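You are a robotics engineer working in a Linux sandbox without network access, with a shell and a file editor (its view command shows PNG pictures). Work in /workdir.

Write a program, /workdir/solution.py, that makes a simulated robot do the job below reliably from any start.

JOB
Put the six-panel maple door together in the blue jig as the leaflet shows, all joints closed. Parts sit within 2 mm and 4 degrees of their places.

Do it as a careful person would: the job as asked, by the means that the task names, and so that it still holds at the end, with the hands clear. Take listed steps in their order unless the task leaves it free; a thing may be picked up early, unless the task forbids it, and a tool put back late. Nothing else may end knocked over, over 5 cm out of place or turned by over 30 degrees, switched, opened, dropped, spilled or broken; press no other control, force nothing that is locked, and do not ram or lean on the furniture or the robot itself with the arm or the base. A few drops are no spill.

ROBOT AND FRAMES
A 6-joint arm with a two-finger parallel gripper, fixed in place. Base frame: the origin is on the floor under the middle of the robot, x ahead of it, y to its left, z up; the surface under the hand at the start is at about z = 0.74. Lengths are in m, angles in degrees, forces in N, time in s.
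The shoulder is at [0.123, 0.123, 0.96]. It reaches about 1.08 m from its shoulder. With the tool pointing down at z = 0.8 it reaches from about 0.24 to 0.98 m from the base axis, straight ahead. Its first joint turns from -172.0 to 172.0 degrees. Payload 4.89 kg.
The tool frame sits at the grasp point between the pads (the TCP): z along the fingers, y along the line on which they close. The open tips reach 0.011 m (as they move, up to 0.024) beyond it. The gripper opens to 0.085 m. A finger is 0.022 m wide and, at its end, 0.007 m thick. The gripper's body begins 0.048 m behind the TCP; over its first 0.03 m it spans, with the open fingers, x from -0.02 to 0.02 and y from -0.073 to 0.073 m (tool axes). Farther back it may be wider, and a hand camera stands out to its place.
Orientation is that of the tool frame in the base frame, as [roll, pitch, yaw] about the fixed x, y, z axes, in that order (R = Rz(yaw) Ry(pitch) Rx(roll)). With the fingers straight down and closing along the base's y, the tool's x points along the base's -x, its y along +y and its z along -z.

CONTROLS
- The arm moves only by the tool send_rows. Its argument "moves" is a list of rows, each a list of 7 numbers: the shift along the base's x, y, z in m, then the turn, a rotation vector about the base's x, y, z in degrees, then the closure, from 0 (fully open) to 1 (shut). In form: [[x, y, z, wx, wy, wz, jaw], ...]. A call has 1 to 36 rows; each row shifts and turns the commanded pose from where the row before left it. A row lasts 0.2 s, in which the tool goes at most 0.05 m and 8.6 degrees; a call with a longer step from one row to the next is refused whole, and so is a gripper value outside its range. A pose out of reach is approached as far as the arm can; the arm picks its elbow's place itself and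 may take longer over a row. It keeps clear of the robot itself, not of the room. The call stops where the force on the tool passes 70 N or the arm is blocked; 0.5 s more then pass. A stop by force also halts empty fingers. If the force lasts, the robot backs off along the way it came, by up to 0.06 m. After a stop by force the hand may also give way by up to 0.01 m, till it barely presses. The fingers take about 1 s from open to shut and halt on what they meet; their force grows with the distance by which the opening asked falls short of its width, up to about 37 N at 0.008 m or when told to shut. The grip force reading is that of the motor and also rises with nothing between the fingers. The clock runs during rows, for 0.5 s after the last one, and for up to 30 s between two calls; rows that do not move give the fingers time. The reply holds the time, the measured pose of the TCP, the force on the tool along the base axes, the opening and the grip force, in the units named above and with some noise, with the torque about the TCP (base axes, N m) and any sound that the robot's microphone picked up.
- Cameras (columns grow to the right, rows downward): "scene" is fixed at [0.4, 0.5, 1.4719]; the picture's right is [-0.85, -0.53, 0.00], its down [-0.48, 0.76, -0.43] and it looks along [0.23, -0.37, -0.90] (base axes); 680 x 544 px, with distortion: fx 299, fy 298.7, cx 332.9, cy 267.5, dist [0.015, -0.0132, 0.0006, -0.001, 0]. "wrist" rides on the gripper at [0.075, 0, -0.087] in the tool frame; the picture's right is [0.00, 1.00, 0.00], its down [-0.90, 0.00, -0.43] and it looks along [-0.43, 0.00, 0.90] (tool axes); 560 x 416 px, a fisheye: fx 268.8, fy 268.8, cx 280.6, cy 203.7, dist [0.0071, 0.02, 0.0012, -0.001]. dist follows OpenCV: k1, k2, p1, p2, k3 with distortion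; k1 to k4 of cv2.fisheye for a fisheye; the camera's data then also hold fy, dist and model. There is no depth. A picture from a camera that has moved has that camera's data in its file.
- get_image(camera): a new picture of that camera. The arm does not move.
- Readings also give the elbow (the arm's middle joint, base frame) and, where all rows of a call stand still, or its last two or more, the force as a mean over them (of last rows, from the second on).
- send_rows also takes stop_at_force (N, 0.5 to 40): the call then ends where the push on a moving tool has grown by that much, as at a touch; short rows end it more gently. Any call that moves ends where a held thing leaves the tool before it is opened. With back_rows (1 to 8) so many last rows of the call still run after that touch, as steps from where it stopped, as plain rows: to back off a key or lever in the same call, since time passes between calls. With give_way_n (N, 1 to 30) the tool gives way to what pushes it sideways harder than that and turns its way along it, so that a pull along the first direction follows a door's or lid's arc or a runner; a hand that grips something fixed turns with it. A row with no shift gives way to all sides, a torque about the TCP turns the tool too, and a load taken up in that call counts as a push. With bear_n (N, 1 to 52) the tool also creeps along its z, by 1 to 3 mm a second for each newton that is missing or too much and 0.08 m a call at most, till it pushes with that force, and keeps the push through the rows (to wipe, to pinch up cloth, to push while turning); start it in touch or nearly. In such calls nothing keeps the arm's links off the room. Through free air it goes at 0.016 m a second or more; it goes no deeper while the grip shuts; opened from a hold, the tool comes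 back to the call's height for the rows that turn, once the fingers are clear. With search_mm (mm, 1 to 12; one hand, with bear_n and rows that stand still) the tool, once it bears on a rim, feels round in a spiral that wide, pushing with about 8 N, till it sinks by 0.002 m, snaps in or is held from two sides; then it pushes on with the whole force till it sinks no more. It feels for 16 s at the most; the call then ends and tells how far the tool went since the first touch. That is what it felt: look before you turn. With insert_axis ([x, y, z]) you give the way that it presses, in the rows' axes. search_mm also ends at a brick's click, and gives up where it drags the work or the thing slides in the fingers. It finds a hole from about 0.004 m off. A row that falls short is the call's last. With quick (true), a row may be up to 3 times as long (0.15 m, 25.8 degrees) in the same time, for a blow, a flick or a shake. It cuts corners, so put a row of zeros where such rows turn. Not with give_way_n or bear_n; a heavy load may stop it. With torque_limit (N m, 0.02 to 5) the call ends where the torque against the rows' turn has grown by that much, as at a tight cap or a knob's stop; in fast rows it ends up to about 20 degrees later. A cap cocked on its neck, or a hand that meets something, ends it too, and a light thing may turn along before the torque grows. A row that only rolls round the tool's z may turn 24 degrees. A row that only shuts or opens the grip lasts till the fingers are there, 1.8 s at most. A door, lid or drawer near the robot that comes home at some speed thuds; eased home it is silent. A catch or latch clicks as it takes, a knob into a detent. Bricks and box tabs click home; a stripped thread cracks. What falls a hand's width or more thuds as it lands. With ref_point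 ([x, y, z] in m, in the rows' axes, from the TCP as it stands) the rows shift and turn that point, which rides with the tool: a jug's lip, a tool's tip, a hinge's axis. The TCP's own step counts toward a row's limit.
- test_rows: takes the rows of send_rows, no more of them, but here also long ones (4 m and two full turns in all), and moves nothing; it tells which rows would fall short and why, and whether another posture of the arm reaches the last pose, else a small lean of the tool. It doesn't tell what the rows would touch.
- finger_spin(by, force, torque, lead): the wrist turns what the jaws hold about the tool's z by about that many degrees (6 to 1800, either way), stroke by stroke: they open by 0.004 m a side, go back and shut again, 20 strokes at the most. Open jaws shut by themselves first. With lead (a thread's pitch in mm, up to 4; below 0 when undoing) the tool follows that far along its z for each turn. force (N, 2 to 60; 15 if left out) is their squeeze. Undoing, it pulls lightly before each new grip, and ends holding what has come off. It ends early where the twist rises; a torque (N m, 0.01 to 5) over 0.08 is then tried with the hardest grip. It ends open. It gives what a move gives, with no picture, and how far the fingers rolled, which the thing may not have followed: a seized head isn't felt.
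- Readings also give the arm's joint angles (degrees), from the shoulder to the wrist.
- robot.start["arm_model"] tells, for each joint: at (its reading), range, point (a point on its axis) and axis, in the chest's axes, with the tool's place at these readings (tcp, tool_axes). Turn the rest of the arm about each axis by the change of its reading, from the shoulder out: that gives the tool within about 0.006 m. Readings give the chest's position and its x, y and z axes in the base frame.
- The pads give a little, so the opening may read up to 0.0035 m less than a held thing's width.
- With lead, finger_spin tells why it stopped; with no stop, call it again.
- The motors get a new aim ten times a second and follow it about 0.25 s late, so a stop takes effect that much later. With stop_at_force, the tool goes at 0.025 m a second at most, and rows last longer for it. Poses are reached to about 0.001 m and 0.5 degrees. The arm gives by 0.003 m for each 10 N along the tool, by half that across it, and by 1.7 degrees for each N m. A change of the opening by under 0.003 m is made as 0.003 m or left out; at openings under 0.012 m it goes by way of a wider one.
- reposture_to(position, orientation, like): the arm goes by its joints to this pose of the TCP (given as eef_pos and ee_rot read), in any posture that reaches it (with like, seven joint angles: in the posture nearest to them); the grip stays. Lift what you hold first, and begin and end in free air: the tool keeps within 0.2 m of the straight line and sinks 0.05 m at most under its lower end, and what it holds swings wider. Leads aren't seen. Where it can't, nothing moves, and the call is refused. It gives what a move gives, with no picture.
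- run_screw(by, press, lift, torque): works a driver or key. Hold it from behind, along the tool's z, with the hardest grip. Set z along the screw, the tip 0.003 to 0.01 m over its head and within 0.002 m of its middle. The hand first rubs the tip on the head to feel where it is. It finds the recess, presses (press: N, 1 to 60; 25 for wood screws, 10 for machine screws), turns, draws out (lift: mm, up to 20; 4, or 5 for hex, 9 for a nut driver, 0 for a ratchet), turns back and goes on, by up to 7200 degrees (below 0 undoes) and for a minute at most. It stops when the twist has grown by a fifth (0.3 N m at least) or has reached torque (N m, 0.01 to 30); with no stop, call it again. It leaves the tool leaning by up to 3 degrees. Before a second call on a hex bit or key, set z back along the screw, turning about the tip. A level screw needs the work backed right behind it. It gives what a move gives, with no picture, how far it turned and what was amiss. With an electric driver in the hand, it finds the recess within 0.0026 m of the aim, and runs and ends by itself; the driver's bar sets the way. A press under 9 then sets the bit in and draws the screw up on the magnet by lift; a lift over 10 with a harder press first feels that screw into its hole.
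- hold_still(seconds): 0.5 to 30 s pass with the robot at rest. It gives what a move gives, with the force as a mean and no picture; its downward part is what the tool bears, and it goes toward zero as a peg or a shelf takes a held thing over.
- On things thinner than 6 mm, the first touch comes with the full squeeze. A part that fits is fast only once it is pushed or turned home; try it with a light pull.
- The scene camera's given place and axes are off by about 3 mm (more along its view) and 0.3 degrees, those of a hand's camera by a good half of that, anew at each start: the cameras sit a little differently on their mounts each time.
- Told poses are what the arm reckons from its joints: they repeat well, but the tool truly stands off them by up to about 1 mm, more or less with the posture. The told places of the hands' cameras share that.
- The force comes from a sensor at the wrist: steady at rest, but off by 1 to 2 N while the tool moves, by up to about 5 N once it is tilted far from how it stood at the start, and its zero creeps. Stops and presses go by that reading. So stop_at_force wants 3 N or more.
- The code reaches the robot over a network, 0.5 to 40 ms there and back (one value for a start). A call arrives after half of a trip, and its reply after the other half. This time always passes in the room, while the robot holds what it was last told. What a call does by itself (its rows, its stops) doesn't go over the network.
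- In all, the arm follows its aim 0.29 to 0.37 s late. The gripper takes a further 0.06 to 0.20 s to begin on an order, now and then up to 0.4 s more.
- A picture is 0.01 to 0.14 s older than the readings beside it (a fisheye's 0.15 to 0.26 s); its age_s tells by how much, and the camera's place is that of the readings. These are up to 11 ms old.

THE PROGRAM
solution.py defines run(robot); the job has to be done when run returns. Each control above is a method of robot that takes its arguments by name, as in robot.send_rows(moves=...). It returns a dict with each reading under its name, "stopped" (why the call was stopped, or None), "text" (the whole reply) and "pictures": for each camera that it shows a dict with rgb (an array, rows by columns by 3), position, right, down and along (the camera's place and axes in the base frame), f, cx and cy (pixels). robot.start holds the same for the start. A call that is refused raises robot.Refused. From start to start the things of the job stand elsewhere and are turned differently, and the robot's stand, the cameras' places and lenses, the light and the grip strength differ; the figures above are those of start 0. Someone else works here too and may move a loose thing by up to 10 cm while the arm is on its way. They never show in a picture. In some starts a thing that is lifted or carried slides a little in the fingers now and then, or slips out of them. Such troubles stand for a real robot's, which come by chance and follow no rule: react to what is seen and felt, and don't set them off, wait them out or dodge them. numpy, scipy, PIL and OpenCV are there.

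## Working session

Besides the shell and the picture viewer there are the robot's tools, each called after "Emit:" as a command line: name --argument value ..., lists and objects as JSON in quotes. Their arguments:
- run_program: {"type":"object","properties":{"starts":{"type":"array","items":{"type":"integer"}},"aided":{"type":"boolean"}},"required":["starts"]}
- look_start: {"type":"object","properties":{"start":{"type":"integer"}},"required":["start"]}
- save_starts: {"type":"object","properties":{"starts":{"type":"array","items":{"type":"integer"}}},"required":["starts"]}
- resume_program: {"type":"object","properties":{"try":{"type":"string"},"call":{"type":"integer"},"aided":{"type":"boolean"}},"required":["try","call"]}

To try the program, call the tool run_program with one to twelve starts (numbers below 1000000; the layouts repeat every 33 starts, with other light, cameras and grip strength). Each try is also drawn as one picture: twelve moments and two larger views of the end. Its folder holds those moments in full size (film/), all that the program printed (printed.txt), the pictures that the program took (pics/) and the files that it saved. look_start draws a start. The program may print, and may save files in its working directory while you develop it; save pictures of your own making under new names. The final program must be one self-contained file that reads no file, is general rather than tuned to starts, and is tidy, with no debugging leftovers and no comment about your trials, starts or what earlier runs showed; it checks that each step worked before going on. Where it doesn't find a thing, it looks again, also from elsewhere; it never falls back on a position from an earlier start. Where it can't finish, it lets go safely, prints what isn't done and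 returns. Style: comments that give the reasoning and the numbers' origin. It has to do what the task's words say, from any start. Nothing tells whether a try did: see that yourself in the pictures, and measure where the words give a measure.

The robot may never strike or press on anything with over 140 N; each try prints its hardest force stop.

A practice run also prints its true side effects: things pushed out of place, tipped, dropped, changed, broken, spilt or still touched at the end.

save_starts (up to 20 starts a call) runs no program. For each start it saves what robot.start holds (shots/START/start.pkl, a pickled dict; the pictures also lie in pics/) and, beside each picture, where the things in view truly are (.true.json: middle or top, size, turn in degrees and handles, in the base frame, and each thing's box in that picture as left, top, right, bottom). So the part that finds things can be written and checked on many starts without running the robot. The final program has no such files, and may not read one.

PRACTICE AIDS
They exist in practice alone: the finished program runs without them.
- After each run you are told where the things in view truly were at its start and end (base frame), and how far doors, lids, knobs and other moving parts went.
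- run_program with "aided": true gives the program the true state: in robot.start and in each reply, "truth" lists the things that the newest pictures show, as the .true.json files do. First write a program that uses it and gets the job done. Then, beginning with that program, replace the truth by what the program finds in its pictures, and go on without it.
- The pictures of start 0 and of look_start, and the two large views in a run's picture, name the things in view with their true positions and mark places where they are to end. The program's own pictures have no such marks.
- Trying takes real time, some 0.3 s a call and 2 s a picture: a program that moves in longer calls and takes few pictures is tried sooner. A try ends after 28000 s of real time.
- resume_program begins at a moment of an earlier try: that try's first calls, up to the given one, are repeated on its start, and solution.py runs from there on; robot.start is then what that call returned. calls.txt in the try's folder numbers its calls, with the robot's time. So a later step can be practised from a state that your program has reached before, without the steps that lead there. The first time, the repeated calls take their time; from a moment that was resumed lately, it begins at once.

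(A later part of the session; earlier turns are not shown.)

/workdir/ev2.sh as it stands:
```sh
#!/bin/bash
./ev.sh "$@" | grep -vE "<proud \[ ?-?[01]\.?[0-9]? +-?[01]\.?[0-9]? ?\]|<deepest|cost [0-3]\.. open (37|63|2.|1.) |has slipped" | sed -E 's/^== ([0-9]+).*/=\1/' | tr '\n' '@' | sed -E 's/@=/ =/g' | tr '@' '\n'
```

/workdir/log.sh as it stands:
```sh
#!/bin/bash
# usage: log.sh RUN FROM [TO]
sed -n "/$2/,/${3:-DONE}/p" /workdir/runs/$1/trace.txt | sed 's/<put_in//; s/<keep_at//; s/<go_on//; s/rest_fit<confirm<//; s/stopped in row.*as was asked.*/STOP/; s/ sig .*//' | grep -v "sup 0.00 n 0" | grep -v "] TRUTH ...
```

Emit:
run_program --starts '[165,166,167,168,169,170,171,172,175,180,181,183]' --aided true

```text
start 165: the program ran to its end; ended at 1086 s after 586 calls; force stops 0; side effects: none; picture: runs/034_start165/film.png
truly, at the start (base frame, m): maple stile middle [0.65, 0.19, 0.762], turned -87.0 degrees; maple stile middle [0.52, 0.194, 0.762], turned -92.0 degrees; end rail middle [0.508, 0.56, 0.749], turned 3.0 degrees; middle rail middle [0.626, 0.596, 0.749], turned 2.0 degrees; middle rail middle [0.702, 0.578, 0.749], turned 0.0 degrees; end rail middle [0.774, 0.563, 0.749], turned -2.0 degrees; door panel middle [0.533, -0.215, 0.79], turned -90.0 degrees; door panel middle [0.573, -0.215, 0.79], turned -90.0 degrees; door panel middle [0.613, -0.216, 0.79], turned -90.0 degrees; door panel middle [0.653, -0.216, 0.79], turned -90.0 degrees; door panel middle [0.693, -0.216, 0.79], turned -90.0 degrees; door panel middle [0.733, -0.216, 0.79], turned -90.0 degrees; maple muntin middle [0.937, -0.147, 0.755], turned -32.0 degrees; maple muntin middle [0.588, -0.344, 0.755], turned 2.0 degrees; maple muntin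 middle [0.761, -0.356, 0.755], turned 37.0 degrees
truly, at the end (base frame, m): maple stile middle [0.74, 0.149, 0.774], turned -90.0 degrees; maple stile middle [0.74, 0.149, 0.979], turned -90.0 degrees; end rail middle [0.74, 0.367, 0.877], turned -90.0 degrees; middle rail middle [0.74, 0.222, 0.877], turned 90.0 degrees; middle rail middle [0.74, 0.077, 0.877], turned 90.0 degrees; end rail middle [0.74, -0.068, 0.877], turned 90.0 degrees; door panel middle [0.74, 0.294, 0.924], turned -90.0 degrees; door panel middle [0.74, 0.149, 0.924], turned -90.0 degrees; door panel middle [0.741, 0.004, 0.924], turned -90.0 degrees; door panel middle [0.74, 0.294, 0.829], turned -90.0 degrees; door panel middle [0.74, 0.15, 0.829], turned -90.0 degrees; door panel middle [0.74, 0.005, 0.829], turned -90.0 degrees; maple muntin middle [0.74, 0.005, 0.876], turned -90.0 degrees; maple muntin middle [0.74, 0.294, 0.876], turned 90.0 degrees; maple muntin middle [0.74, 0.149, 0.876], turned 90.0 degrees
DONE

start 166: the program ran to its end; ended at 1031 s after 562 calls; force stops 0; side effects: none; picture: runs/034_start166/film.png
truly, at the start (base frame, m): maple stile middle [0.656, 0.145, 0.762], turned 95.0 degrees; maple stile middle [0.556, 0.14, 0.762], turned -88.0 degrees; end rail middle [0.585, 0.594, 0.749], turned -8.0 degrees; middle rail middle [0.676, 0.593, 0.749], turned -2.0 degrees; middle rail middle [0.745, 0.565, 0.749], turned 0.0 degrees; end rail middle [0.826, 0.596, 0.749], turned -12.0 degrees; door panel middle [0.575, -0.2, 0.79], turned -101.0 degrees; door panel middle [0.615, -0.208, 0.79], turned -101.0 degrees; door panel middle [0.654, -0.215, 0.79], turned -101.0 degrees; door panel middle [0.693, -0.223, 0.79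], turned -101.0 degrees; door panel middle [0.733, -0.23, 0.79], turned -101.0 degrees; door panel middle [0.772, -0.238, 0.79], turned -101.0 degrees; maple muntin middle [0.976, 0.016, 0.755], turned 66.0 degrees; maple muntin middle [0.65, -0.379, 0.755], turned -124.0 degrees; maple muntin middle [0.939, -0.284, 0.755], turned 130.0 degrees
truly, at the end (base frame, m): maple stile middle [0.79, 0.149, 0.774], turned 90.0 degrees; maple stile middle [0.79, 0.15, 0.979], turned -90.0 degrees; end rail middle [0.79, 0.367, 0.877], turned -90.0 degrees; middle rail middle [0.79, 0.222, 0.877], turned 90.0 degrees; middle rail middle [0.79, 0.077, 0.877], turned 90.0 degrees; end rail middle [0.791, -0.068, 0.877], turned 90.0 degrees; door panel middle [0.79, 0.294, 0.924], turned -90.0 degrees; door panel middle [0.79, 0.149, 0.924], turned -90.0 degrees; door panel middle [0.791, 0.005, 0.924], turned -90.0 degrees; door panel middle [0.79, 0.294, 0.829], turned -90.0 degrees; door panel middle [0.79, 0.15, 0.829], turned -90.0 degrees; door panel middle [0.791, 0.004, 0.829], turned -90.0 degrees; maple muntin middle [0.791, 0.005, 0.876], turned 90.0 degrees; maple muntin middle [0.79, 0.294, 0.876], turned -90.0 degrees; maple muntin middle [0.79, 0.15, 0.876], turned -90.0 degrees
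DONE

start 167: the program ran to its end; ended at 1080 s after 584 calls; force stops 0; side effects: none; picture: runs/034_start167/film.png
truly, at the start (base frame, m): maple stile middle [0.653, 0.191, 0.762], turned -91.0 degrees; maple stile middle [0.559, 0.229, 0.762], turned -86.0 degrees; end rail middle [0.556, 0.701, 0.749], turned 4.0 degrees; middle rail middle [0.646, 0.65, 0.749], turned 10.0 degrees; middle rail middle [0.75, 0.648, 0.749], turned 5.0 degrees; end rail middle [0.847, 0.685, 0.749], turned -9.0 degrees; door panel middle [0.565, -0.12, 0.79], turned -98.0 degrees; door panel middle [0.605, -0.125, 0.79], turned -98.0 degrees; door panel middle [0.645, -0.13, 0.79], turned -98.0 degrees; door panel middle [0.684, -0.135, 0.79], turned -98.0 degrees; door panel middle [0.724, -0.14, 0.79], turned -98.0 degrees; door panel middle [0.764, -0.146, 0.79], turned -98.0 degrees; maple muntin middle [0.625, -0.294, 0.755], turned 59.0 degrees; maple muntin middle [0.846, -0.251, 0.755], turned 171.0 degrees; maple muntin middle [1.074, 0.141, 0.755], turned 150.0 degrees; panel holder middle [0.664, -0.133, 0.752], turned -98.0 degrees
truly, at the end (base frame, m): maple stile middle [0.79, 0.251, 0.774], turned -90.0 degrees; maple stile middle [0.791, 0.251, 0.979], turned -90.0 degrees; end rail middle [0.791, 0.468, 0.877], turned -90.0 degrees; middle rail middle [0.79, 0.323, 0.877], turned 90.0 degrees; middle rail middle [0.79, 0.178, 0.877], turned 90.0 degrees; end rail middle [0.79, 0.033, 0.877], turned 90.0 degrees; door panel middle [0.791, 0.396, 0.924], turned -90.0 degrees; door panel middle [0.791, 0.251, 0.924], turned -90.0 degrees; door panel middle [0.79, 0.106, 0.924], turned -90.0 degrees; door panel middle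 [0.79, 0.396, 0.829], turned -90.0 degrees; door panel middle [0.79, 0.251, 0.829], turned -90.0 degrees; door panel middle [0.79, 0.106, 0.829], turned -90.0 degrees; maple muntin middle [0.79, 0.396, 0.876], turned 90.0 degrees; maple muntin middle [0.79, 0.251, 0.876], turned 90.0 degrees; maple muntin middle [0.79, 0.106, 0.876], turned 90.0 degrees
DONE

start 168: the program ran to its end; ended at 818 s after 383 calls; force stops 0; side effects: none; picture: runs/034_start168/film.png
truly, at the start (base frame, m): maple stile middle [0.671, 0.239, 0.762], turned -90.0 degrees; maple stile middle [0.605, 0.302, 0.762], turned -83.0 degrees; end rail middle [0.585, 0.704, 0.749], turned -11.0 degrees; middle rail middle [0.672, 0.665, 0.749], turned 2.0 degrees; middle rail middle [0.742, 0.687, 0.749], turned -4.0 degrees; end rail middle [0.838, 0.656, 0.749], turned 14.0 degrees; door panel middle [0.607, -0.078, 0.79], turned -103.0 degrees; door panel middle [0.646, -0.087, 0.79], turned -103.0 degrees; door panel middle [0.685, -0.096, 0.79], turned -103.0 degrees; door panel middle [0.724, -0.105, 0.79], turned -103.0 degrees; door panel middle [0.763, -0.114, 0.79], turned -103.0 degrees; door panel middle [0.802, -0.123, 0.79], turned -103.0 degrees; maple muntin middle [0.997, 0.129, 0.755], turned -14.0 degrees; maple muntin middle [0.583, -0.286, 0.755], turned 136.0 degrees; maple muntin middle [0.819, -0.298, 0.755], turned 49.0 degrees
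truly, at the end (base frame, m): maple stile middle [0.79, 0.25, 0.774], turned -90.0 degrees; maple stile middle [0.605, 0.302, 0.762], turned -83.0 degrees; end rail middle [0.79, 0.033, 0.877], turned 90.0 degrees; middle rail middle [0.79, 0.177, 0.877], turned 90.0 degrees; middle rail middle [0.762, 0.738, 0.749], turned -5.0 degrees; end rail middle [0.838, 0.656, 0.749], turned 14.0 degrees; door panel middle [0.607, -0.078, 0.79], turned -103.0 degrees; door panel middle [0.646, -0.087, 0.79], turned -103.0 degrees; door panel middle [0.685, -0.096, 0.79], turned -103.0 degrees; door panel middle [0.724, -0.105, 0.79], turned -103.0 degrees; door panel middle [0.763, -0.114, 0.79], turned -103.0 degrees; door panel middle [0.802, -0.123, 0.79], turned -103.0 degrees; maple muntin middle [0.639, -0.225, 0.755], turned 167.0 degrees; maple muntin middle [0.583, -0.286, 0.755], turned 136.0 degrees; maple muntin middle [0.819, -0.298, 0.755], turned 49.0 degrees; frame leaflet middle [1.006, 0.631, 0.873], turned -91.0 degrees
a rail is not where it was; trying again
no middle rail is to be seen; trying again
no middle rail is to be seen; trying again
no middle rail is to be seen; trying again
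no middle rail is to be seen; trying again
no middle rail is to be seen; trying again
FAILED Trouble('no middle rail is to be seen') at call 382

start 169: the program ran to its end; ended at 1010 s after 556 calls; force stops 0; side effects: none; picture: runs/034_start169/film.png
truly, at the start (base frame, m): maple stile middle [0.539, 0.159, 0.762], turned -93.0 degrees; maple stile middle [0.474, 0.153, 0.762], turned -87.0 degrees; end rail middle [0.475, 0.552, 0.749], turned 7.0 degrees; middle rail middle [0.562, 0.54, 0.749], turned -8.0 degrees; middle rail middle [0.641, 0.567, 0.749], turned 1.0 degrees; end rail middle [0.72, 0.556, 0.749], turned 8.0 degrees; door panel middle [0.49, -0.202, 0.79], turned -105.0 degrees; door panel middle [0.529, -0.212, 0.79], turned -105.0 degrees; door panel middle [0.568, -0.222, 0.79], turned -105.0 degrees; door panel middle [0.607, -0.232, 0.79], turned -105.0 degrees; door panel middle [0.645, -0.242, 0.79], turned -105.0 degrees; door panel middle [0.684, -0.252, 0.79], turned -105.0 degrees; maple muntin middle [0.872, -0.153, 0.755], turned -121.0 degrees; maple muntin middle [0.61, -0.398, 0.755], turned -165.0 degrees; maple muntin middle [0.72, -0.436, 0.755], turned -72.0 degrees
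truly, at the end (base frame, m): maple stile middle [0.69, 0.15, 0.774], turned -90.0 degrees; maple stile middle [0.69, 0.15, 0.979], turned -90.0 degrees; end rail middle [0.691, 0.368, 0.877], turned -90.0 degrees; middle rail middle [0.69, 0.223, 0.877], turned 90.0 degrees; middle rail middle [0.69, 0.077, 0.877], turned 90.0 degrees; end rail middle [0.69, -0.068, 0.877], turned 90.0 degrees; door panel middle [0.69, 0.295, 0.924], turned -90.0 degrees; door panel middle [0.69, 0.15, 0.924], turned -90.0 degrees; door panel middle [0.69, 0.005, 0.924], turned -90.0 degrees; door panel middle [0.69, 0.296, 0.829], turned -90.0 degrees; door panel middle [0.69, 0.15, 0.829], turned -90.0 degrees; door panel middle [0.69, 0.005, 0.829], turned -90.0 degrees; maple muntin middle [0.69, 0.005, 0.876], turned -90.0 degrees; maple muntin middle [0.69, 0.295, 0.876], turned -90.0 degrees; maple muntin middle [0.69, 0.15, 0.876], turned -90.0 degrees
DONE

start 170: the program ran to its end; ended at 1616 s after 779 calls; force stops 0; side effects: none; picture: runs/034_start170/film.png
truly, at the start (base frame, m): maple stile middle [0.655, 0.277, 0.762], turned 90.0 degrees; maple stile middle [0.587, 0.24, 0.762], turned -82.0 degrees; end rail middle [0.584, 0.685, 0.749], turned 5.0 degrees; middle rail middle [0.672, 0.647, 0.749], turned -7.0 degrees; middle rail middle [0.762, 0.669, 0.749], turned -5.0 degrees; end rail middle [0.85, 0.69, 0.749], turned -5.0 degrees; door panel middle [0.565, -0.113, 0.79], turned -87.0 degrees; door panel middle [0.605, -0.11, 0.79], turned -87.0 degrees; door panel middle [0.645, -0.108, 0.79], turned -87.0 degrees; door panel middle [0.685, -0.106, 0.79], turned -87.0 degrees; door panel middle [0.725, -0.103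, 0.79], turned -87.0 degrees; door panel middle [0.765, -0.101, 0.79], turned -87.0 degrees; maple muntin middle [0.94, 0.063, 0.755], turned 155.0 degrees; maple muntin middle [0.615, -0.245, 0.755], turned -103.0 degrees; maple muntin middle [0.829, -0.29, 0.755], turned 134.0 degrees; panel holder middle [0.665, -0.107, 0.752], turned -87.0 degrees
truly, at the end (base frame, m): maple stile middle [0.79, 0.25, 0.774], turned -90.0 degrees; maple stile middle [0.79, 0.251, 0.979], turned -90.0 degrees; end rail middle [0.79, 0.468, 0.877], turned -90.0 degrees; middle rail middle [0.789, 0.323, 0.877], turned 90.0 degrees; middle rail middle [0.789, 0.178, 0.877], turned 90.0 degrees; end rail middle [0.79, 0.033, 0.877], turned 90.0 degrees; door panel middle [0.79, 0.396, 0.924], turned -90.0 degrees; door panel middle [0.789, 0.251, 0.924], turned -90.0 degrees; door panel middle [0.79, 0.106, 0.924], turned -90.0 degrees; door panel middle [0.789, 0.396, 0.829], turned -90.0 degrees; door panel middle [0.789, 0.251, 0.829], turned 90.0 degrees; door panel middle [0.79, 0.106, 0.829], turned -90.0 degrees; maple muntin middle [0.789, 0.105, 0.876], turned -90.0 degrees; maple muntin middle [0.79, 0.395, 0.876], turned -90.0 degrees; maple muntin middle [0.789, 0.25, 0.876], turned 90.0 degrees
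the part has slipped out of the fingers; trying again
the part has slipped out of the fingers; trying again
the part has slipped out of the fingers; trying again
the part has slipped out of the fingers; trying again
a muntin is not where it was; trying again
the part has slipped out of the fingers; trying again
DONE

start 171: the program ran to its end; ended at 1110 s after 597 calls; force stops 0; side effects: none; picture: runs/034_start171/film.png
truly, at the start (base frame, m): maple stile middle [0.576, 0.148, 0.762], turned 79.0 degrees; maple stile middle [0.445, 0.119, 0.762], turned -88.0 degrees; end rail middle [0.474, 0.512, 0.749], turned 2.0 degrees; middle rail middle [0.568, 0.53, 0.749], turned 2.0 degrees; middle rail middle [0.641, 0.507, 0.749], turned 2.0 degrees; end rail middle [0.723, 0.546, 0.749], turned -10.0 degrees; door panel middle [0.516, -0.21, 0.79], turned -118.0 degrees; door panel middle [0.551, -0.229, 0.79], turned -118.0 degrees; door panel middle [0.586, -0.248, 0.79], turned -118.0 degrees; door panel middle [0.622, -0.267, 0.79], turned -118.0 degrees; door panel middle [0.657, -0.286, 0.79], turned -118.0 degrees; door panel middle [0.692, -0.304, 0.79], turned -118.0 degrees; maple muntin middle [0.889, -0.095, 0.755], turned 75.0 degrees; maple muntin middle [0.923, -0.228, 0.755], turned -179.0 degrees; maple muntin middle [0.794, -0.432, 0.755], turned 164.0 degrees; panel holder middle [0.604, -0.257, 0.752], turned -118.0 degrees
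truly, at the end (base frame, m): maple stile middle [0.69, 0.1, 0.774], turned 90.0 degrees; maple stile middle [0.69, 0.1, 0.979], turned -90.0 degrees; end rail middle [0.69, 0.317, 0.877], turned -90.0 degrees; middle rail middle [0.69, 0.172, 0.877], turned -90.0 degrees; middle rail middle [0.69, 0.027, 0.877], turned 90.0 degrees; end rail middle [0.69, -0.118, 0.877], turned 90.0 degrees; door panel middle [0.69, 0.245, 0.924], turned -90.0 degrees; door panel middle [0.69, 0.1, 0.924], turned -90.0 degrees; door panel middle [0.69, -0.045, 0.924], turned -90.0 degrees; door panel middle [0.69, 0.244, 0.829], turned -90.0 degrees; door panel middle [0.69, 0.1, 0.829], turned -90.0 degrees; door panel middle [0.69, -0.046, 0.829], turned -90.0 degrees; maple muntin middle [0.69, 0.245, 0.876], turned 90.0 degrees; maple muntin middle [0.69, -0.045, 0.876], turned -90.0 degrees; maple muntin middle [0.69, 0.1, 0.876], turned 90.0 degrees
DONE

start 172: the program ran to its end; ended at 1452 s after 621 calls; force stops 0; side effects: none; picture: runs/034_start172/film.png
truly, at the start (base frame, m): maple stile middle [0.598, 0.185, 0.762], turned -86.0 degrees; maple stile middle [0.523, 0.2, 0.762], turned -95.0 degrees; end rail middle [0.517, 0.641, 0.749], turned -6.0 degrees; middle rail middle [0.616, 0.603, 0.749], turned -10.0 degrees; middle rail middle [0.709, 0.602, 0.749], turned -4.0 degrees; end rail middle [0.79, 0.654, 0.749], turned 3.0 degrees; door panel middle [0.589, -0.217, 0.79], turned -89.0 degrees; door panel middle [0.629, -0.216, 0.79], turned -89.0 degrees; door panel middle [0.669, -0.215, 0.79], turned -89.0 degrees; door panel middle [0.709, -0.214, 0.79], turned -89.0 degrees; door panel middle [0.749, -0.213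, 0.79], turned -89.0 degrees; door panel middle [0.789, -0.212, 0.79], turned -89.0 degrees; maple muntin middle [0.959, 0.058, 0.755], turned -23.0 degrees; maple muntin middle [0.836, -0.364, 0.755], turned -47.0 degrees; maple muntin middle [0.938, -0.099, 0.755], turned -151.0 degrees
truly, at the end (base frame, m): maple stile middle [0.74, 0.201, 0.774], turned -90.0 degrees; maple stile middle [0.523, 0.2, 0.762], turned -95.0 degrees; end rail middle [0.74, 0.418, 0.877], turned -90.0 degrees; middle rail middle [0.74, 0.273, 0.877], turned 90.0 degrees; middle rail middle [0.74, 0.128, 0.877], turned 90.0 degrees; end rail middle [0.74, -0.017, 0.877], turned 90.0 degrees; door panel middle [0.74, 0.201, 0.924], turned -90.0 degrees; door panel middle [0.722, 0.175, 0.793], turned -94.0 degrees; door panel middle [0.74, 0.056, 0.924], turned -90.0 degrees; door panel middle [0.74, 0.345, 0.829], turned -90.0 degrees; door panel middle [0.74, 0.2, 0.829], turned -90.0 degrees; door panel middle [0.74, 0.056, 0.829], turned -90.0 degrees; maple muntin middle [0.74, 0.056, 0.876], turned -90.0 degrees; maple muntin middle [0.74, 0.346, 0.876], turned -90.0 degrees; maple muntin middle [0.74, 0.201, 0.876], turned -90.0 degrees
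the part has slipped out of the fingers; trying again
the part has slipped out of the fingers; trying again
the hand can't get at a panel; trying again
the hand can't get at a panel; trying again
the hand can't get at a panel; trying again
the hand can't get at a panel; trying again
the hand can't get at a panel; trying again
FAILED Trouble("the hand can't get at a panel") at call 620

start 175: the program ran to its end; ended at 1115 s after 625 calls; force stops 0; side effects: none; picture: runs/034_start175/film.png
truly, at the start (base frame, m): maple stile middle [0.646, 0.227, 0.762], turned 84.0 degrees; maple stile middle [0.554, 0.212, 0.762], turned -96.0 degrees; end rail middle [0.525, 0.628, 0.749], turned -7.0 degrees; middle rail middle [0.61, 0.679, 0.749], turned -6.0 degrees; middle rail middle [0.685, 0.692, 0.749], turned -3.0 degrees; end rail middle [0.766, 0.707, 0.749], turned 1.0 degrees; door panel middle [0.544, -0.15, 0.79], turned -93.0 degrees; door panel middle [0.584, -0.152, 0.79], turned -93.0 degrees; door panel middle [0.624, -0.154, 0.79], turned -93.0 degrees; door panel middle [0.664, -0.156, 0.79], turned -93.0 degrees; door panel middle [0.704, -0.157, 0.79], turned -93.0 degrees; door panel middle [0.744, -0.159, 0.79], turned -93.0 degrees; maple muntin middle [0.968, -0.037, 0.755], turned -168.0 degrees; maple muntin middle [0.581, -0.311, 0.755], turned 136.0 degrees; maple muntin middle [0.811, -0.286, 0.755], turned 31.0 degrees
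truly, at the end (base frame, m): maple stile middle [0.74, 0.25, 0.774], turned 90.0 degrees; maple stile middle [0.74, 0.25, 0.979], turned -90.0 degrees; end rail middle [0.74, 0.467, 0.877], turned -90.0 degrees; middle rail middle [0.74, 0.322, 0.877], turned 90.0 degrees; middle rail middle [0.74, 0.177, 0.877], turned 90.0 degrees; end rail middle [0.74, 0.032, 0.877], turned 90.0 degrees; door panel middle [0.74, 0.394, 0.924], turned -90.0 degrees; door panel middle [0.74, 0.25, 0.924], turned -90.0 degrees; door panel middle [0.74, 0.105, 0.924], turned -90.0 degrees; door panel middle [0.74, 0.395, 0.829], turned -90.0 degrees; door panel middle [0.74, 0.249, 0.829], turned -90.0 degrees; door panel middle [0.74, 0.105, 0.829], turned -90.0 degrees; maple muntin middle [0.74, 0.105, 0.876], turned -90.0 degrees; maple muntin middle [0.74, 0.395, 0.876], turned 90.0 degrees; maple muntin middle [0.74, 0.25, 0.876], turned 90.0 degrees
DONE

start 180: the program ran to its end; ended at 1086 s after 601 calls; force stops 0; side effects: none; picture: runs/034_start180/film.png
truly, at the start (base frame, m): maple stile middle [0.621, 0.202, 0.762], turned -95.0 degrees; maple stile middle [0.547, 0.183, 0.762], turned -89.0 degrees; end rail middle [0.534, 0.608, 0.749], turned 4.0 degrees; middle rail middle [0.62, 0.606, 0.749], turned -8.0 degrees; middle rail middle [0.697, 0.623, 0.749], turned 0.0 degrees; end rail middle [0.775, 0.627, 0.749], turned -8.0 degrees; door panel middle [0.494, -0.17, 0.79], turned -89.0 degrees; door panel middle [0.534, -0.17, 0.79], turned -89.0 degrees; door panel middle [0.574, -0.169, 0.79], turned -89.0 degrees; door panel middle [0.614, -0.169, 0.79], turned -89.0 degrees; door panel middle [0.654, -0.168,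 0.79], turned -89.0 degrees; door panel middle [0.694, -0.168, 0.79], turned -89.0 degrees; maple muntin middle [0.704, -0.328, 0.755], turned -128.0 degrees; maple muntin middle [0.542, -0.352, 0.755], turned 129.0 degrees; maple muntin middle [0.864, -0.011, 0.755], turned 135.0 degrees; panel holder middle [0.594, -0.169, 0.752], turned -89.0 degrees
truly, at the end (base frame, m): maple stile middle [0.74, 0.2, 0.774], turned -90.0 degrees; maple stile middle [0.741, 0.2, 0.979], turned -90.0 degrees; end rail middle [0.741, 0.418, 0.877], turned -90.0 degrees; middle rail middle [0.741, 0.273, 0.877], turned 90.0 degrees; middle rail middle [0.741, 0.128, 0.877], turned 90.0 degrees; end rail middle [0.74, -0.018, 0.877], turned 90.0 degrees; door panel middle [0.741, 0.345, 0.924], turned -90.0 degrees; door panel middle [0.74, 0.201, 0.924], turned -90.0 degrees; door panel middle [0.741, 0.056, 0.924], turned -90.0 degrees; door panel middle [0.741, 0.345, 0.829], turned -90.0 degrees; door panel middle [0.74, 0.2, 0.829], turned -90.0 degrees; door panel middle [0.74, 0.054, 0.829], turned -90.0 degrees; maple muntin middle [0.741, 0.2, 0.876], turned -90.0 degrees; maple muntin middle [0.741, 0.345, 0.876], turned 90.0 degrees; maple muntin middle [0.741, 0.054, 0.876], turned 90.0 degrees
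DONE

start 181: the program ran to its end; ended at 1437 s after 790 calls; force stops 0; side effects: none; picture: runs/034_start181/film.png
truly, at the start (base frame, m): maple stile middle [0.669, 0.154, 0.762], turned -101.0 degrees; maple stile middle [0.568, 0.177, 0.762], turned -88.0 degrees; end rail middle [0.559, 0.597, 0.749], turned 4.0 degrees; middle rail middle [0.665, 0.58, 0.749], turned 1.0 degrees; middle rail middle [0.738, 0.569, 0.749], turned -2.0 degrees; end rail middle [0.842, 0.575, 0.749], turned 9.0 degrees; door panel middle [0.555, -0.216, 0.79], turned -88.0 degrees; door panel middle [0.595, -0.215, 0.79], turned -88.0 degrees; door panel middle [0.635, -0.213, 0.79], turned -88.0 degrees; door panel middle [0.675, -0.212, 0.79], turned -88.0 degrees; door panel middle [0.714, -0.211, 0.79], turned -88.0 degrees; door panel middle [0.754, -0.209, 0.79], turned -88.0 degrees; maple muntin middle [0.982, -0.183, 0.755], turned 86.0 degrees; maple muntin middle [0.684, -0.422, 0.755], turned 76.0 degrees; maple muntin middle [0.907, -0.375, 0.755], turned -1.0 degrees; panel holder middle [0.655, -0.213, 0.752], turned -88.0 degrees
truly, at the end (base frame, m): maple stile middle [0.79, 0.151, 0.774], turned -90.0 degrees; maple stile middle [0.79, 0.15, 0.979], turned -90.0 degrees; end rail middle [0.791, 0.368, 0.877], turned -90.0 degrees; middle rail middle [0.79, 0.223, 0.877], turned 90.0 degrees; middle rail middle [0.79, 0.078, 0.877], turned 90.0 degrees; end rail middle [0.79, -0.067, 0.877], turned 90.0 degrees; door panel middle [0.791, 0.295, 0.924], turned -90.0 degrees; door panel middle [0.791, 0.15, 0.924], turned -90.0 degrees; door panel middle [0.79, 0.005, 0.924], turned -90.0 degrees; door panel middle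 [0.79, 0.296, 0.829], turned -90.0 degrees; door panel middle [0.79, 0.15, 0.829], turned -90.0 degrees; door panel middle [0.79, 0.006, 0.829], turned -90.0 degrees; maple muntin middle [0.79, 0.005, 0.876], turned -90.0 degrees; maple muntin middle [0.79, 0.295, 0.876], turned 90.0 degrees; maple muntin middle [0.79, 0.15, 0.876], turned -90.0 degrees
the lower stile doesn't go in; trying again
the part has slipped out of the fingers; trying again
the part has slipped out of the fingers; trying again
the part has slipped out of the fingers; trying again
DONE

start 183: the program ran to its end; ended at 1716 s after 775 calls; force stops 0; side effects: none; picture: runs/034_start183/film.png
truly, at the start (base frame, m): maple stile middle [0.626, 0.164, 0.762], turned 81.0 degrees; maple stile middle [0.529, 0.145, 0.762], turned -95.0 degrees; end rail middle [0.51, 0.594, 0.749], turned -5.0 degrees; middle rail middle [0.626, 0.603, 0.749], turned 2.0 degrees; middle rail middle [0.694, 0.548, 0.749], turned 2.0 degrees; end rail middle [0.758, 0.574, 0.749], turned 0.0 degrees; door panel middle [0.542, -0.223, 0.79], turned -89.0 degrees; door panel middle [0.582, -0.223, 0.79], turned -89.0 degrees; door panel middle [0.622, -0.222, 0.79], turned -89.0 degrees; door panel middle [0.662, -0.222, 0.79], turned -89.0 degrees; door panel middle [0.702, -0.221, 0.79], turned -89.0 degrees; door panel middle [0.742, -0.221, 0.79], turned -89.0 degrees; maple muntin middle [0.574, -0.419, 0.755], turned -47.0 degrees; maple muntin middle [0.744, -0.465, 0.755], turned -28.0 degrees; maple muntin middle [0.723, -0.335, 0.755], turned 152.0 degrees
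truly, at the end (base frame, m): maple stile middle [0.74, 0.15, 0.774], turned 90.0 degrees; maple stile middle [0.529, 0.145, 0.762], turned -95.0 degrees; end rail middle [0.51, 0.594, 0.749], turned -5.0 degrees; middle rail middle [0.74, 0.223, 0.877], turned -90.0 degrees; middle rail middle [0.74, 0.078, 0.877], turned -90.0 degrees; end rail middle [0.74, -0.067, 0.877], turned 90.0 degrees; door panel middle [0.542, -0.223, 0.79], turned -89.0 degrees; door panel middle [0.582, -0.223, 0.79], turned -89.0 degrees; door panel middle [0.622, -0.222, 0.79], turned -89.0 degrees; door panel middle [0.662, -0.222, 0.79], turned -89.0 degrees; door panel middle [0.702, -0.221, 0.79], turned -89.0 degrees; door panel middle [0.742, -0.221, 0.79], turned -89.0 degrees; maple muntin middle [0.574, -0.419, 0.755], turned -47.0 degrees; maple muntin middle [0.744, -0.465, 0.755], turned -28.0 degrees; maple muntin middle [0.723, -0.335, 0.755], turned 152.0 degrees; frame leaflet middle [0.915, 0.482, 0.873], turned -91.0 degrees
a rail could not be gripped; trying again
no end rail is to be seen; trying again
no end rail is to be seen; trying again
no end rail is to be seen; trying again
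no end rail is to be seen; trying again
no end rail is to be seen; trying again
FAILED Trouble('no end rail is to be seen') at call 774
```

```bash
cd /workdir && cat ev.sh; ./ev2.sh 034_start168 | cut -c1-220 | head -70; echo; ./ev2.sh 034_start183 | cut -c1-220 | head -90
```

```text
#!/bin/bash
# usage: ev.sh RUN [FROM [TO]] : the main events of a run
sed -n "/${2:-SLIPS}/,/${3:-DONE}/p" runs/$1/trace.txt | grep -E "^==|^[a-zA-Z]|^  \[|DROP|^  [A-Z]|left the tool|^  File" | grep -vE "CHECKPOINT|>proud|>deepest|>plan_shove|TEXT" | sed -E 's/ +/ /g; s/\. / /g; s/\.\]/]/g; s/\[ /[/g; s/; trying again//' | cut -c1-200
```

```bash
cd /workdir && ./ev2.sh 034_start168 "== 0" | cut -c1-220 | head -70; echo; ./ev2.sh 034_start183 "== 0" | cut -c1-220 | head -90
```

```text
=0 =1
 [54] >move_over muntin [-121 -207 15] up [0 0 1]
 [62] >set_down [-475 150 15] up [0 0 1]
 [69] <move_over True 4s
 [74] >move_over end rail [406 -48 9] up [0 -1 0]
 [74] <move_over False 2s =2
 [104] >pick middle rail [436 48 10] up [0 1 0] cost 1.0 open 55 tool z [0.71 -0.05 -0.71] y [-0.07 -1 -0 ]
 [107] >forget middle rail [436 48 10] up [0 1 0]
a rail is not where it was
 [107] >search_door [436 48 10]
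 [111] LOCATE ['rail'] 2 views at [464 40 46] -> None 0s =3
 [170] >search_door [436 48 10]
 [174] LOCATE ['rail'] 2 views at [464 40 46] -> None 0s
no middle rail is to be seen
 [205] >search_door [436 48 10]
 [211] LOCATE ['rail'] 2 views at [464 40 46] -> None 0s
no middle rail is to be seen
 [240] >search_door [436 48 10]
 [244] LOCATE ['rail'] 2 views at [464 40 46] -> None 0s
no middle rail is to be seen
 [275] >search_door [436 48 10]
 [280] LOCATE ['rail'] 2 views at [463 40 46] -> None 0s
no middle rail is to be seen
 [311] >search_door [436 48 10]
 [315] LOCATE ['rail'] 2 views at [463 40 46] -> None 0s
no middle rail is to be seen
 [347] >search_door [436 48 10]
 [351] LOCATE ['rail'] 2 views at [464 40 46] -> None 0s
Traceback (most recent call last):
 File "solution.py", line 2351, in guarded
 File "solution.py", line 2358, in f
 File "solution.py", line 2346, in go_on
 File "solution.py", line 2116, in keep_at
 File "solution.py", line 2101, in put_in
 File "solution.py", line 2084, in prepare
FAILED Trouble('no middle rail is to be seen') at call 382

=0 =1
 [169] >move_over middle rail [398 46 9] up [0 1 0]
 [178] >forget middle rail [398 45 9] up [0 1 0]
a rail could not be gripped
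 [178] >search_door [398 45 9]
 [211] LOCATE ['rail'] 5 views at [-223 163 33] -> None 12s
 [238] >pick end rail [424 -18 9] up [0 -1 0] cost 2.4 open 50 tool z [0.71 0 -0.71] y [0 -1 -0] =2
 [271] >search_door [398 45 9]
 [304] LOCATE ['rail'] 5 views at [-220 161 33] -> None 17s
 [326] >move_over middle rail [398 46 9] up [0 1 0]
 [336] >set_down [25 125 10] up [-0 1 0]
 [344] <move_over True 3s
 [344] >search_door [398 45 9] =3
 [419] >search_door [398 45 9]
 [459] >move_over middle rail [454 115 9] up [0 1 0]
 [468] >set_down [25 125 10] up [-0 1 0]
 [476] <move_over True 1s
 [476] >search_door [398 45 9]
 [506] LOCATE ['rail'] 5 views at [-221 164 32] -> None 15s =4
 [551] >search_door [398 45 9]
no end rail is to be seen
 [586] >search_door [398 45 9]
no end rail is to be seen
 [621] >search_door [398 45 9]
no end rail is to be seen
 [657] >search_door [398 45 9]
 [691] LOCATE ['rail'] 5 views at [-220 164 32] -> None 13s
no end rail is to be seen
 [702] >search_door [398 45 9]
no end rail is to be seen
 [740] >search_door [398 45 9]
Traceback (most recent call last):
 File "solution.py", line 2351, in guarded
 File "solution.py", line 2358, in f
 File "solution.py", line 2346, in go_on
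 File "solution.py", line 2116, in keep_at
 File "solution.py", line 2101, in put_in
 File "solution.py", line 2084, in prepare
FAILED Trouble('no end rail is to be seen') at call 774
```

```bash
cd /workdir && ./log.sh 034_start168 "== 2" "== 3" | head -60; ./log.sh 034_start183 "missing" "== 0" | head; ./log.sh 034_start183 "== 1" "== 2" | grep -v "fit " | head -70; ls runs/034_start168 runs/034_start183
```

```text
== 2 middle rail
  [104] >pick middle rail [436.  48.  10.] up [0. 1. 0.] cost 1.0 open 55 tool z [ 0.71 -0.05 -0.71] y [-0.07 -1.   -0.  ]
   [105] pick err [-0.2 -0.4 -0.4] F [-0.8  1.6  0.8] Tq [-0.12 -0.14 -0.02] w 55.6  
   [107] OFF middle rail [0.762, 0.738, 0.749] -5.0 90 [20. 52. -0.]
   [107] OFF door panel [0.646, -0.087, 0.79] -103.0 0 [-1. -7.  0.]
   [107] fit verify<pick middle rail [1.08 0.   0.  ][ 0.   -0.45 -0.  ] sup 0.00 n 1 sc 0.00
   [107] fit verify<pick middle rail [ 0.18 -0.   -0.  ][ 0.    0.02 -0.  ] sup 0.00 n 11 sc 0.16
  [107] >forget middle rail [436.  48.  10.] up [0. 1. 0.]
a rail is not where it was; trying again
  [107] >search_door [436.  48.  10.]
CHECKPOINT l111 call 111 clock 232.9
  [111] LOCATE ['rail'] 2 views at [464.  40.  46.] -> None 0s
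  [140] >pick middle rail [414. 118.  10.] up [0. 1. 0.] cost 0.1 open 63 tool z [ 0.71  0.02 -0.71] y [ 0.03 -1.   -0.  ]
   [141] pick err [ 0.   0.2 -0.4] F [-0.4  1.6 -0.2] Tq [-0.24 -0.05  0.01] w 63.6  
   [143] fit verify<pick middle rail [ 0.11 -0.85  0.54][0.   0.21 0.  ] sup 1.00 n 103 sc 0.93
   [144] pick err [-0.4 -0.2 -0.8] F [ 0.  -0.4  0.9] Tq [ 0.06 -0.02  0.06] w 63.6  
   [145] fit verify<pick middle rail [ 0.27 -0.99 -1.03][0.   0.46 0.  ] sup 1.00 n 99 sc 0.94
   [146] pick err [ 0.7  0.1 -0.8] F [-0.8 -0.3  1.9] Tq [0.03 0.14 0.04] w 63.6  
   [147] pick err [ 0.7 -0.2 -0.6] F [ 0.4 -0.3  1.5] Tq [0.08 0.03 0.02] w 45.2  
   [148] carry<pick err [ 0.9  0.1 -0.8] part [413.8 118.8  69.4] F [0.3 0.9 0.3] Tq [-0.06  0.18 -0.05] w 45.2  
   [150] carry<insert<go err [ 0.2 -0.7 -0.5] part [-72.1  -0.4 178.5] F [-1.7  1.3  1.2] Tq [ 0.09 -0.19  0.08] w 45.2  
   [151] held truth-mine (door) [-0.1 -0.6 -0.5] 90.0 1
   [151] fit fitted<check_hold<check_hold<i middle rail [-0.13 -0.02  0.28][-0.2  -0.67 -0.05] sup 0.98 n 69 sc 0.87
   [151] fit fitted<check_hold<check_hold<i middle rail [-0.01 -0.38  0.31][ 0.   -0.02 -0.03] sup 0.98 n 69 sc 0.87
   [151] fit fitted<check_hold<check_hold<i middle rail [-0.17 -2.74 -6.92][-8.93 -0.63  0.02] sup 1.00 n 69 sc 0.85
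   [151] fit fitted<check_hold<check_hold<i middle rail [-0.11 -0.3  -3.21][-1.55  0.37 -0.01] sup 0.35 n 27 sc 0.28
   [151] fit fitted<check_hold<check_hold<i middle rail [ 0.02  0.25 -1.04][-0.55  0.09 -0.01] sup 0.35 n 25 sc 0.24
   [151] fit fitted<check_hold<check_hold<i middle rail [-0.15 -1.68 -2.63][-3.12 -0.64 -0.02] sup 0.98 n 69 sc 0.86
   [151] fit fitted<check_hold<check_hold<i middle rail [-0.15 -2.51 -7.01][-5.04 -0.64 -0.  ] sup 0.98 n 69 sc 0.86
   [151] fit fitted<check_hold<check_hold<i middle rail [-0.19 -1.65 -2.98][-3.08 -0.63 -0.  ] sup 0.47 n 58 sc 0.65
   [151] fit fitted<check_hold<check_hold<i middle rail [-0.15  0.59 -0.41][-0.21 -0.64 -0.03] sup 0.98 n 69 sc 0.87
   [151] fit fitted<check_hold<check_hold<i middle rail [-0.15  2.56 -2.4 ][-0.2  -0.64 -0.03] sup 0.98 n 70 sc 0.87
   [151] fit fitted<check_hold<check_hold<i middle rail [-0.15  0.43 -2.57][-1.67 -0.64 -0.02] sup 0.98 n 70 sc 0.87
   [151] fit fitted<check_hold<check_hold<i middle rail [-0.14  0.12 -0.61][-0.49  0.14  0.04] sup 0.50 n 44 sc 0.50
   [151] fit fitted<check_hold<check_hold<i middle rail [-0.14 -1.3   4.07][ 3.2  -0.65 -0.05] sup 0.98 n 69 sc 0.87
   [151] fit fitted<check_hold<check_hold<i middle rail [-0.16  1.48 -0.84][0.44 0.15 0.04] sup 0.51 n 45 sc 0.51
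   [151] fit fitted<check_hold<check_hold<i middle rail [-0.44  1.67  1.97][ 3.06 -0.27 -0.06] sup 0.55 n 49 sc 0.57
   [151] fit fitted<check_hold<check_hold<i middle rail [ 0.03 -0.58 -2.1 ][-2.91  0.14  0.05] sup 0.34 n 35 sc 0.41
   [151] fit fitted<check_hold<check_hold<i middle rail [-0.27 -0.28  0.89][ 0.92 -0.08 -0.05] sup 0.39 n 32 sc 0.35
   [151] fit fitted<check_hold<check_hold<i middle rail [-0.   -6.89 -1.48][-8.78 -0.04  0.07] sup 1.00 n 70 sc 0.86
   [151] fit fitted<check_hold<check_hold<i middle rail [-0.08  1.7  -1.48][ 0.37 -0.04 -0.02] sup 0.22 n 16 sc 0.20
   [151] fit fitted<check_hold<check_hold<i middle rail [-0.18  2.63 -3.04][ 0.25 -0.11 -0.02] sup 0.30 n 19 sc 0.22
   [151] fit fitted<check_hold<check_hold<i middle rail [-0.03 -2.57 -1.88][-2.91 -0.02 -0.  ] sup 0.98 n 69 sc 0.87
   [151] fit fitted<check_hold<check_hold<i middle rail [-0.07 -2.53 -2.27][-2.89 -0.02  0.01] sup 0.47 n 58 sc 0.66
   [151] fit fitted<check_hold<check_hold<i middle rail [  0.05   0.67 -11.8 ][-5.91 -0.05  0.08] sup 0.35 n 41 sc 0.39
   [151] fit fitted<check_hold<check_hold<i middle rail [-0.01 -0.37  0.3 ][-0.01 -0.02 -0.04] sup 0.98 n 69 sc 0.88
   [151] fit fitted<check_hold<check_hold<i middle rail [-0.01 -0.84 -0.23][-0.98 -0.02 -0.02] sup 0.98 n 69 sc 0.88
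   [151] fit fitted<check_hold<check_hold<i middle rail [-0.01  1.63  0.53][ 1.45 -0.02 -0.05] sup 0.98 n 69 sc 0.88
   [151] fit fitted<check_hold<check_hold<i middle rail [0.02 1.31 2.61][ 3.89 -0.01 -0.08] sup 0.98 n 69 sc 0.88
   [151] fit fitted<check_hold<check_hold<i middle rail [0.01 0.91 2.01][ 2.91 -0.02 -0.07] sup 0.98 n 69 sc 0.88
   [151] fit fitted<check_hold<check_hold<i middle rail [0.01 2.73 2.32][ 4.86 -0.01 -0.09] sup 0.98 n 69 sc 0.88
   [151] fit fitted<check_hold<check_hold<i middle rail [-0.3   3.62 -0.02][ 2.96  0.1  -0.12] sup 0.62 n 53 sc 0.60
   [151] fit fitted<check_hold<check_hold<i middle rail [-0.13  5.33  2.81][ 4.72  0.09 -0.11] sup 0.35 n 45 sc 0.42
   [151] fit fitted<check_hold<check_hold<i middle rail [-0.19  3.26  1.33][ 3.22  0.02 -0.15] sup 0.46 n 46 sc 0.44
   [151] HOLD middle rail change [-0.13 -0.02  0.28][-0.2  -0.67 -0.05] after [-0.2 -0.6 -0.2]
   [151] fit target<insert<g stile [ 0.   -0.27 -0.05][ 0.17 -0.02 -0.02] sup 1.00 n 347 sc 0.94
  [151] >deepest 
  [151] <deepest 0.0 0s
   [152] carry<insert<go err [ 0.3 -0.4 -1.1] part [-72.1  -0.4 174. ] F [-1.   1.8  0.2] Tq [-0.13 -0.11  0.02] w 45.2  
   [153] aim_with<insert err [ 0.5 -0.4 -0.6] part [-71.9  -0.4 167.6] F [-1.3  1.8  0.1] Tq [-0.14 -0.16  0.02] w 45.2  
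   missing ['rail'] mount [1.05 1.17 1.49][-0.06  0.11  0.08] [740.2 149.9 740.5]
CHECKPOINT c0 call 26 clock 52.0
== 0 lower stile
== 1 right end rail
  [169] >move_over middle rail [398.  46.   9.] up [0. 1. 0.]
  [169] >pick middle rail [398.  46.   9.] up [0. 1. 0.] cost 2.1 open 63 tool z [-0.  0. -1.] y [ 0.03 -1.   -0.  ]
   [170] pick<move_over err [-0.2  0.4 -0.1] F [ 0.8  1.5 -0.2] Tq [-0.2   0.12  0.01] w 63.1  
   [174] pick<move_over err [-0.4 -0.1 -0.5] F [ 0.1 -0.1 -0.2] Tq [-0.03  0.05  0.01] w 63.1  
   [176] pick<move_over err [0.  0.5 6.5] F [-0.2  1.1  1. ] Tq [-0.12 -0.   -0.01] w 63.1 STOP
   [177] pick<move_over err [ 0.  -0.2  0.1] F [-0.2  1.1  0.9] Tq [-0.12 -0.03  0.  ] w 63.1  
   [178] pick<move_over err [-0.1  0.3 -0.3] F [-0.6  0.3 -0.3] Tq [-0.07 -0.13 -0.01] w 63.1  
  [178] >forget middle rail [398.  45.   9.] up [0. 1. 0.]
a rail could not be gripped; trying again
  [178] >search_door [398.  45.   9.]
CHECKPOINT l211 call 211 clock 448.3
  [211] LOCATE ['rail'] 5 views at [-223.  163.   33.] -> None 12s
  [238] >pick end rail [424. -18.   9.] up [ 0. -1.  0.] cost 2.4 open 50 tool z [ 0.71  0.   -0.71] y [ 0. -1. -0.]
   [239] pick err [0.1 0.6 0.3] F [ 0.6  1.2 -0.1] Tq [-0.19  0.08 -0.01] w 50.4  
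   [243] pick err [0.3 0.8 0.2] F [-0.2  1.8 -0.4] Tq [-0.14 -0.11 -0.15] w 50.4  
   [245] pick err [ 0.   0.3 -0.1] F [ 0.3  1.7 -0.5] Tq [-0.16 -0.06 -0.15] w 50.4  
   [246] pick err [-0.1  0.3 -0.2] F [-0.1  2.  -0.3] Tq [-0.22  0.02 -0.24] w 44.9  
   [247] carry<pick err [ 0.2  0.1 -0. ] part [423.7 -18.2  69.4] F [-0.5  2.  -1.5] Tq [-0.2  -0.13 -0.21] w 44.9  
   [250] carry<insert<go err [-0.4 -0.9 -0.5] part [-217.7   -0.9  178.6] F [-1.8 -1.2 -1.1] Tq [ 0.14 -0.15  0.17] w 44.9  
   [251] held truth-mine (door) [-0.4 -0.  -0. ] 90.0 0
   [251] HOLD end rail change [ 0.22  0.12 -0.46][ 0.12  0.13 -0.02] after [-0.7  0.1 -0.5]
  [251] >deepest 
  [251] <deepest 0.0 0s
   [252] carry<insert<go err [ 0.  -0.5 -0.5] part [-216.9   -0.6  174.6] F [-1.7 -1.1 -1.3] Tq [ 0.09 -0.11  0.12] w 44.9  
   [253] aim_with<insert err [ 0.1 -0.3  0. ] part [-216.8   -0.4  168.4] F [-1.6 -1.2 -1.3] Tq [ 0.07 -0.13  0.14] w 44.9  
   [254] aim_with<insert err [-0.7 -0.2 -0.1] part [-217.7    0.3  168.3] F [-1.7 -1.2 -1.2] Tq [ 0.16 -0.17  0.19] w 44.9  
   [255] aim_with<insert err [ 0.  -0.3 -0.4] part [-216.3    0.2  168. ] F [-1.8 -1.5 -1.4] Tq [ 0.11 -0.18  0.19] w 44.9  
   [256] go<lower<insert err [-0.1 -0.4 -0.1] part [-216.4    0.1  165.8] F [-1.8 -1.5 -1.6] Tq [ 0.11 -0.17  0.16] w 44.9  
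   [257] go<lower<insert err [ 0.2 -0.4 -0.3] part [-216.1    0.1  163.6] F [-1.8 -1.2 -1.7] Tq [ 0.07 -0.17  0.19] w 44.9  
   [258] go<lower<insert err [ 0.1 -0.6  0. ] part [-216.2   -0.1  161.9] F [-1.7 -1.3 -1.5] Tq [ 0.12 -0.17  0.16] w 44.9  
   [259] go<lower<insert err [ 0.  -0.7 -0.3] part [-216.3   -0.2  159.6] F [-1.9 -1.4 -1.6] Tq [ 0.07 -0.21  0.22] w 44.9  
   [260] go<lower<insert err [ 0.2 -0.9  0.4] part [-216.1   -0.4  158.3] F [-2.  -1.4 -1.8] Tq [ 0.1  -0.2   0.21] w 44.9  
   [261] go<lower<insert err [-0.4 -0.5 -0.1] part [-216.7   -0.   155.8] F [-1.9 -1.7 -1.5] Tq [ 0.12 -0.2   0.21] w 44.9  
   [262] go<lower<insert err [-0.4 -0.5 -0.5] part [-216.7   -0.   153.4] F [-2.  -1.3 -1.1] Tq [ 0.15 -0.18  0.19] w 44.9  
   [263] go<lower<insert err [-0.3 -0.3 -0.7] part [-216.6    0.2  151.2] F [-1.8 -1.3 -1.1] Tq [ 0.17 -0.18  0.18] w 44.9  
   [264] go<lower<insert err [-0.3 -0.6 -0.1] part [-216.6   -0.1  149.8] F [-1.8 -1.2 -1.2] Tq [ 0.17 -0.15  0.17] w 44.9  
   [265] go<lower<insert err [-0.4 -0.6 -0.7] part [-216.7   -0.1  147.2] F [-2.3 -1.1 -1.5] Tq [ 0.02 -0.13  0.2 ] w 44.9  
   [266] go<lower<insert err [-0.8 -0.6  0.3] part [-217.1   -0.2  146.3] F [-2.5 -0.7 -1.1] Tq [ 0.15 -0.02  0.12] w 44.9  
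   [267] go<lower<insert err [-0.6 -0.6 11. ] part [-216.8   -0.2  137.2] F [-2.5 -1.4  0.2] Tq [ 0.09 -0.05  0.14] w 44.9 STOP
   [268] let_go<insert err [ 0.3  0.1 -0.2] part [-216.4    0.   136.9] F [-2.  -1.4 -0.4] Tq [ 0.1  -0.19  0.19] w 58.3  
   [269] withdraw<let_go<insert< err [ 0.4  0.3 -0.3] F [-1.8 -1.  -0.9] Tq [ 0.03 -0.16  0.16] w 58.3  
  [269] >proud right end rail
  [271] <proud [-0.4 -0.3] 0s
CHECKPOINT c2 call 271 clock 570.1
== 2 middle rail
runs/034_start168:
c0.pkl
c1.pkl
c2.pkl
c3.pkl
calls.txt
film
film.png
h041.pkl
h065.pkl
h085.pkl
h151.pkl
l111.pkl
l174.pkl
l211.pkl
l244.pkl
l280.pkl
l315.pkl
l351.pkl
pics
printed.txt
solution.py
trace.txt
v111.pkl
v174.pkl
v211.pkl
v244.pkl
v280.pkl
v315.pkl
v351.pkl
z041_hold.png
z054_proud.png
z065_hold.png
z085_hold.png
z104_proud.png
z111_locate.png
z151_hold.png
z170_proud.png
z174_locate.png
z211_locate.png
z244_locate.png
z280_locate.png
z315_locate.png
z351_locate.png

runs/034_start183:
c0.pkl
c1.pkl
c2.pkl
c3.pkl
c4.pkl
calls.txt
film
film.png
h075.pkl
h251.pkl
h340.pkl
h401.pkl
h472.pkl
h532.pkl
l211.pkl
l304.pkl
l506.pkl
l691.pkl
pics
printed.txt
solution.py
trace.txt
v211.pkl
v304.pkl
v506.pkl
v691.pkl
z075_hold.png
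z088_proud.png
z211_locate.png
z251_hold.png
z271_proud.png
z304_locate.png
z340_hold.png
z401_hold.png
z419_proud.png
z472_hold.png
z506_locate.png
z532_hold.png
z551_proud.png
z691_locate.png
```

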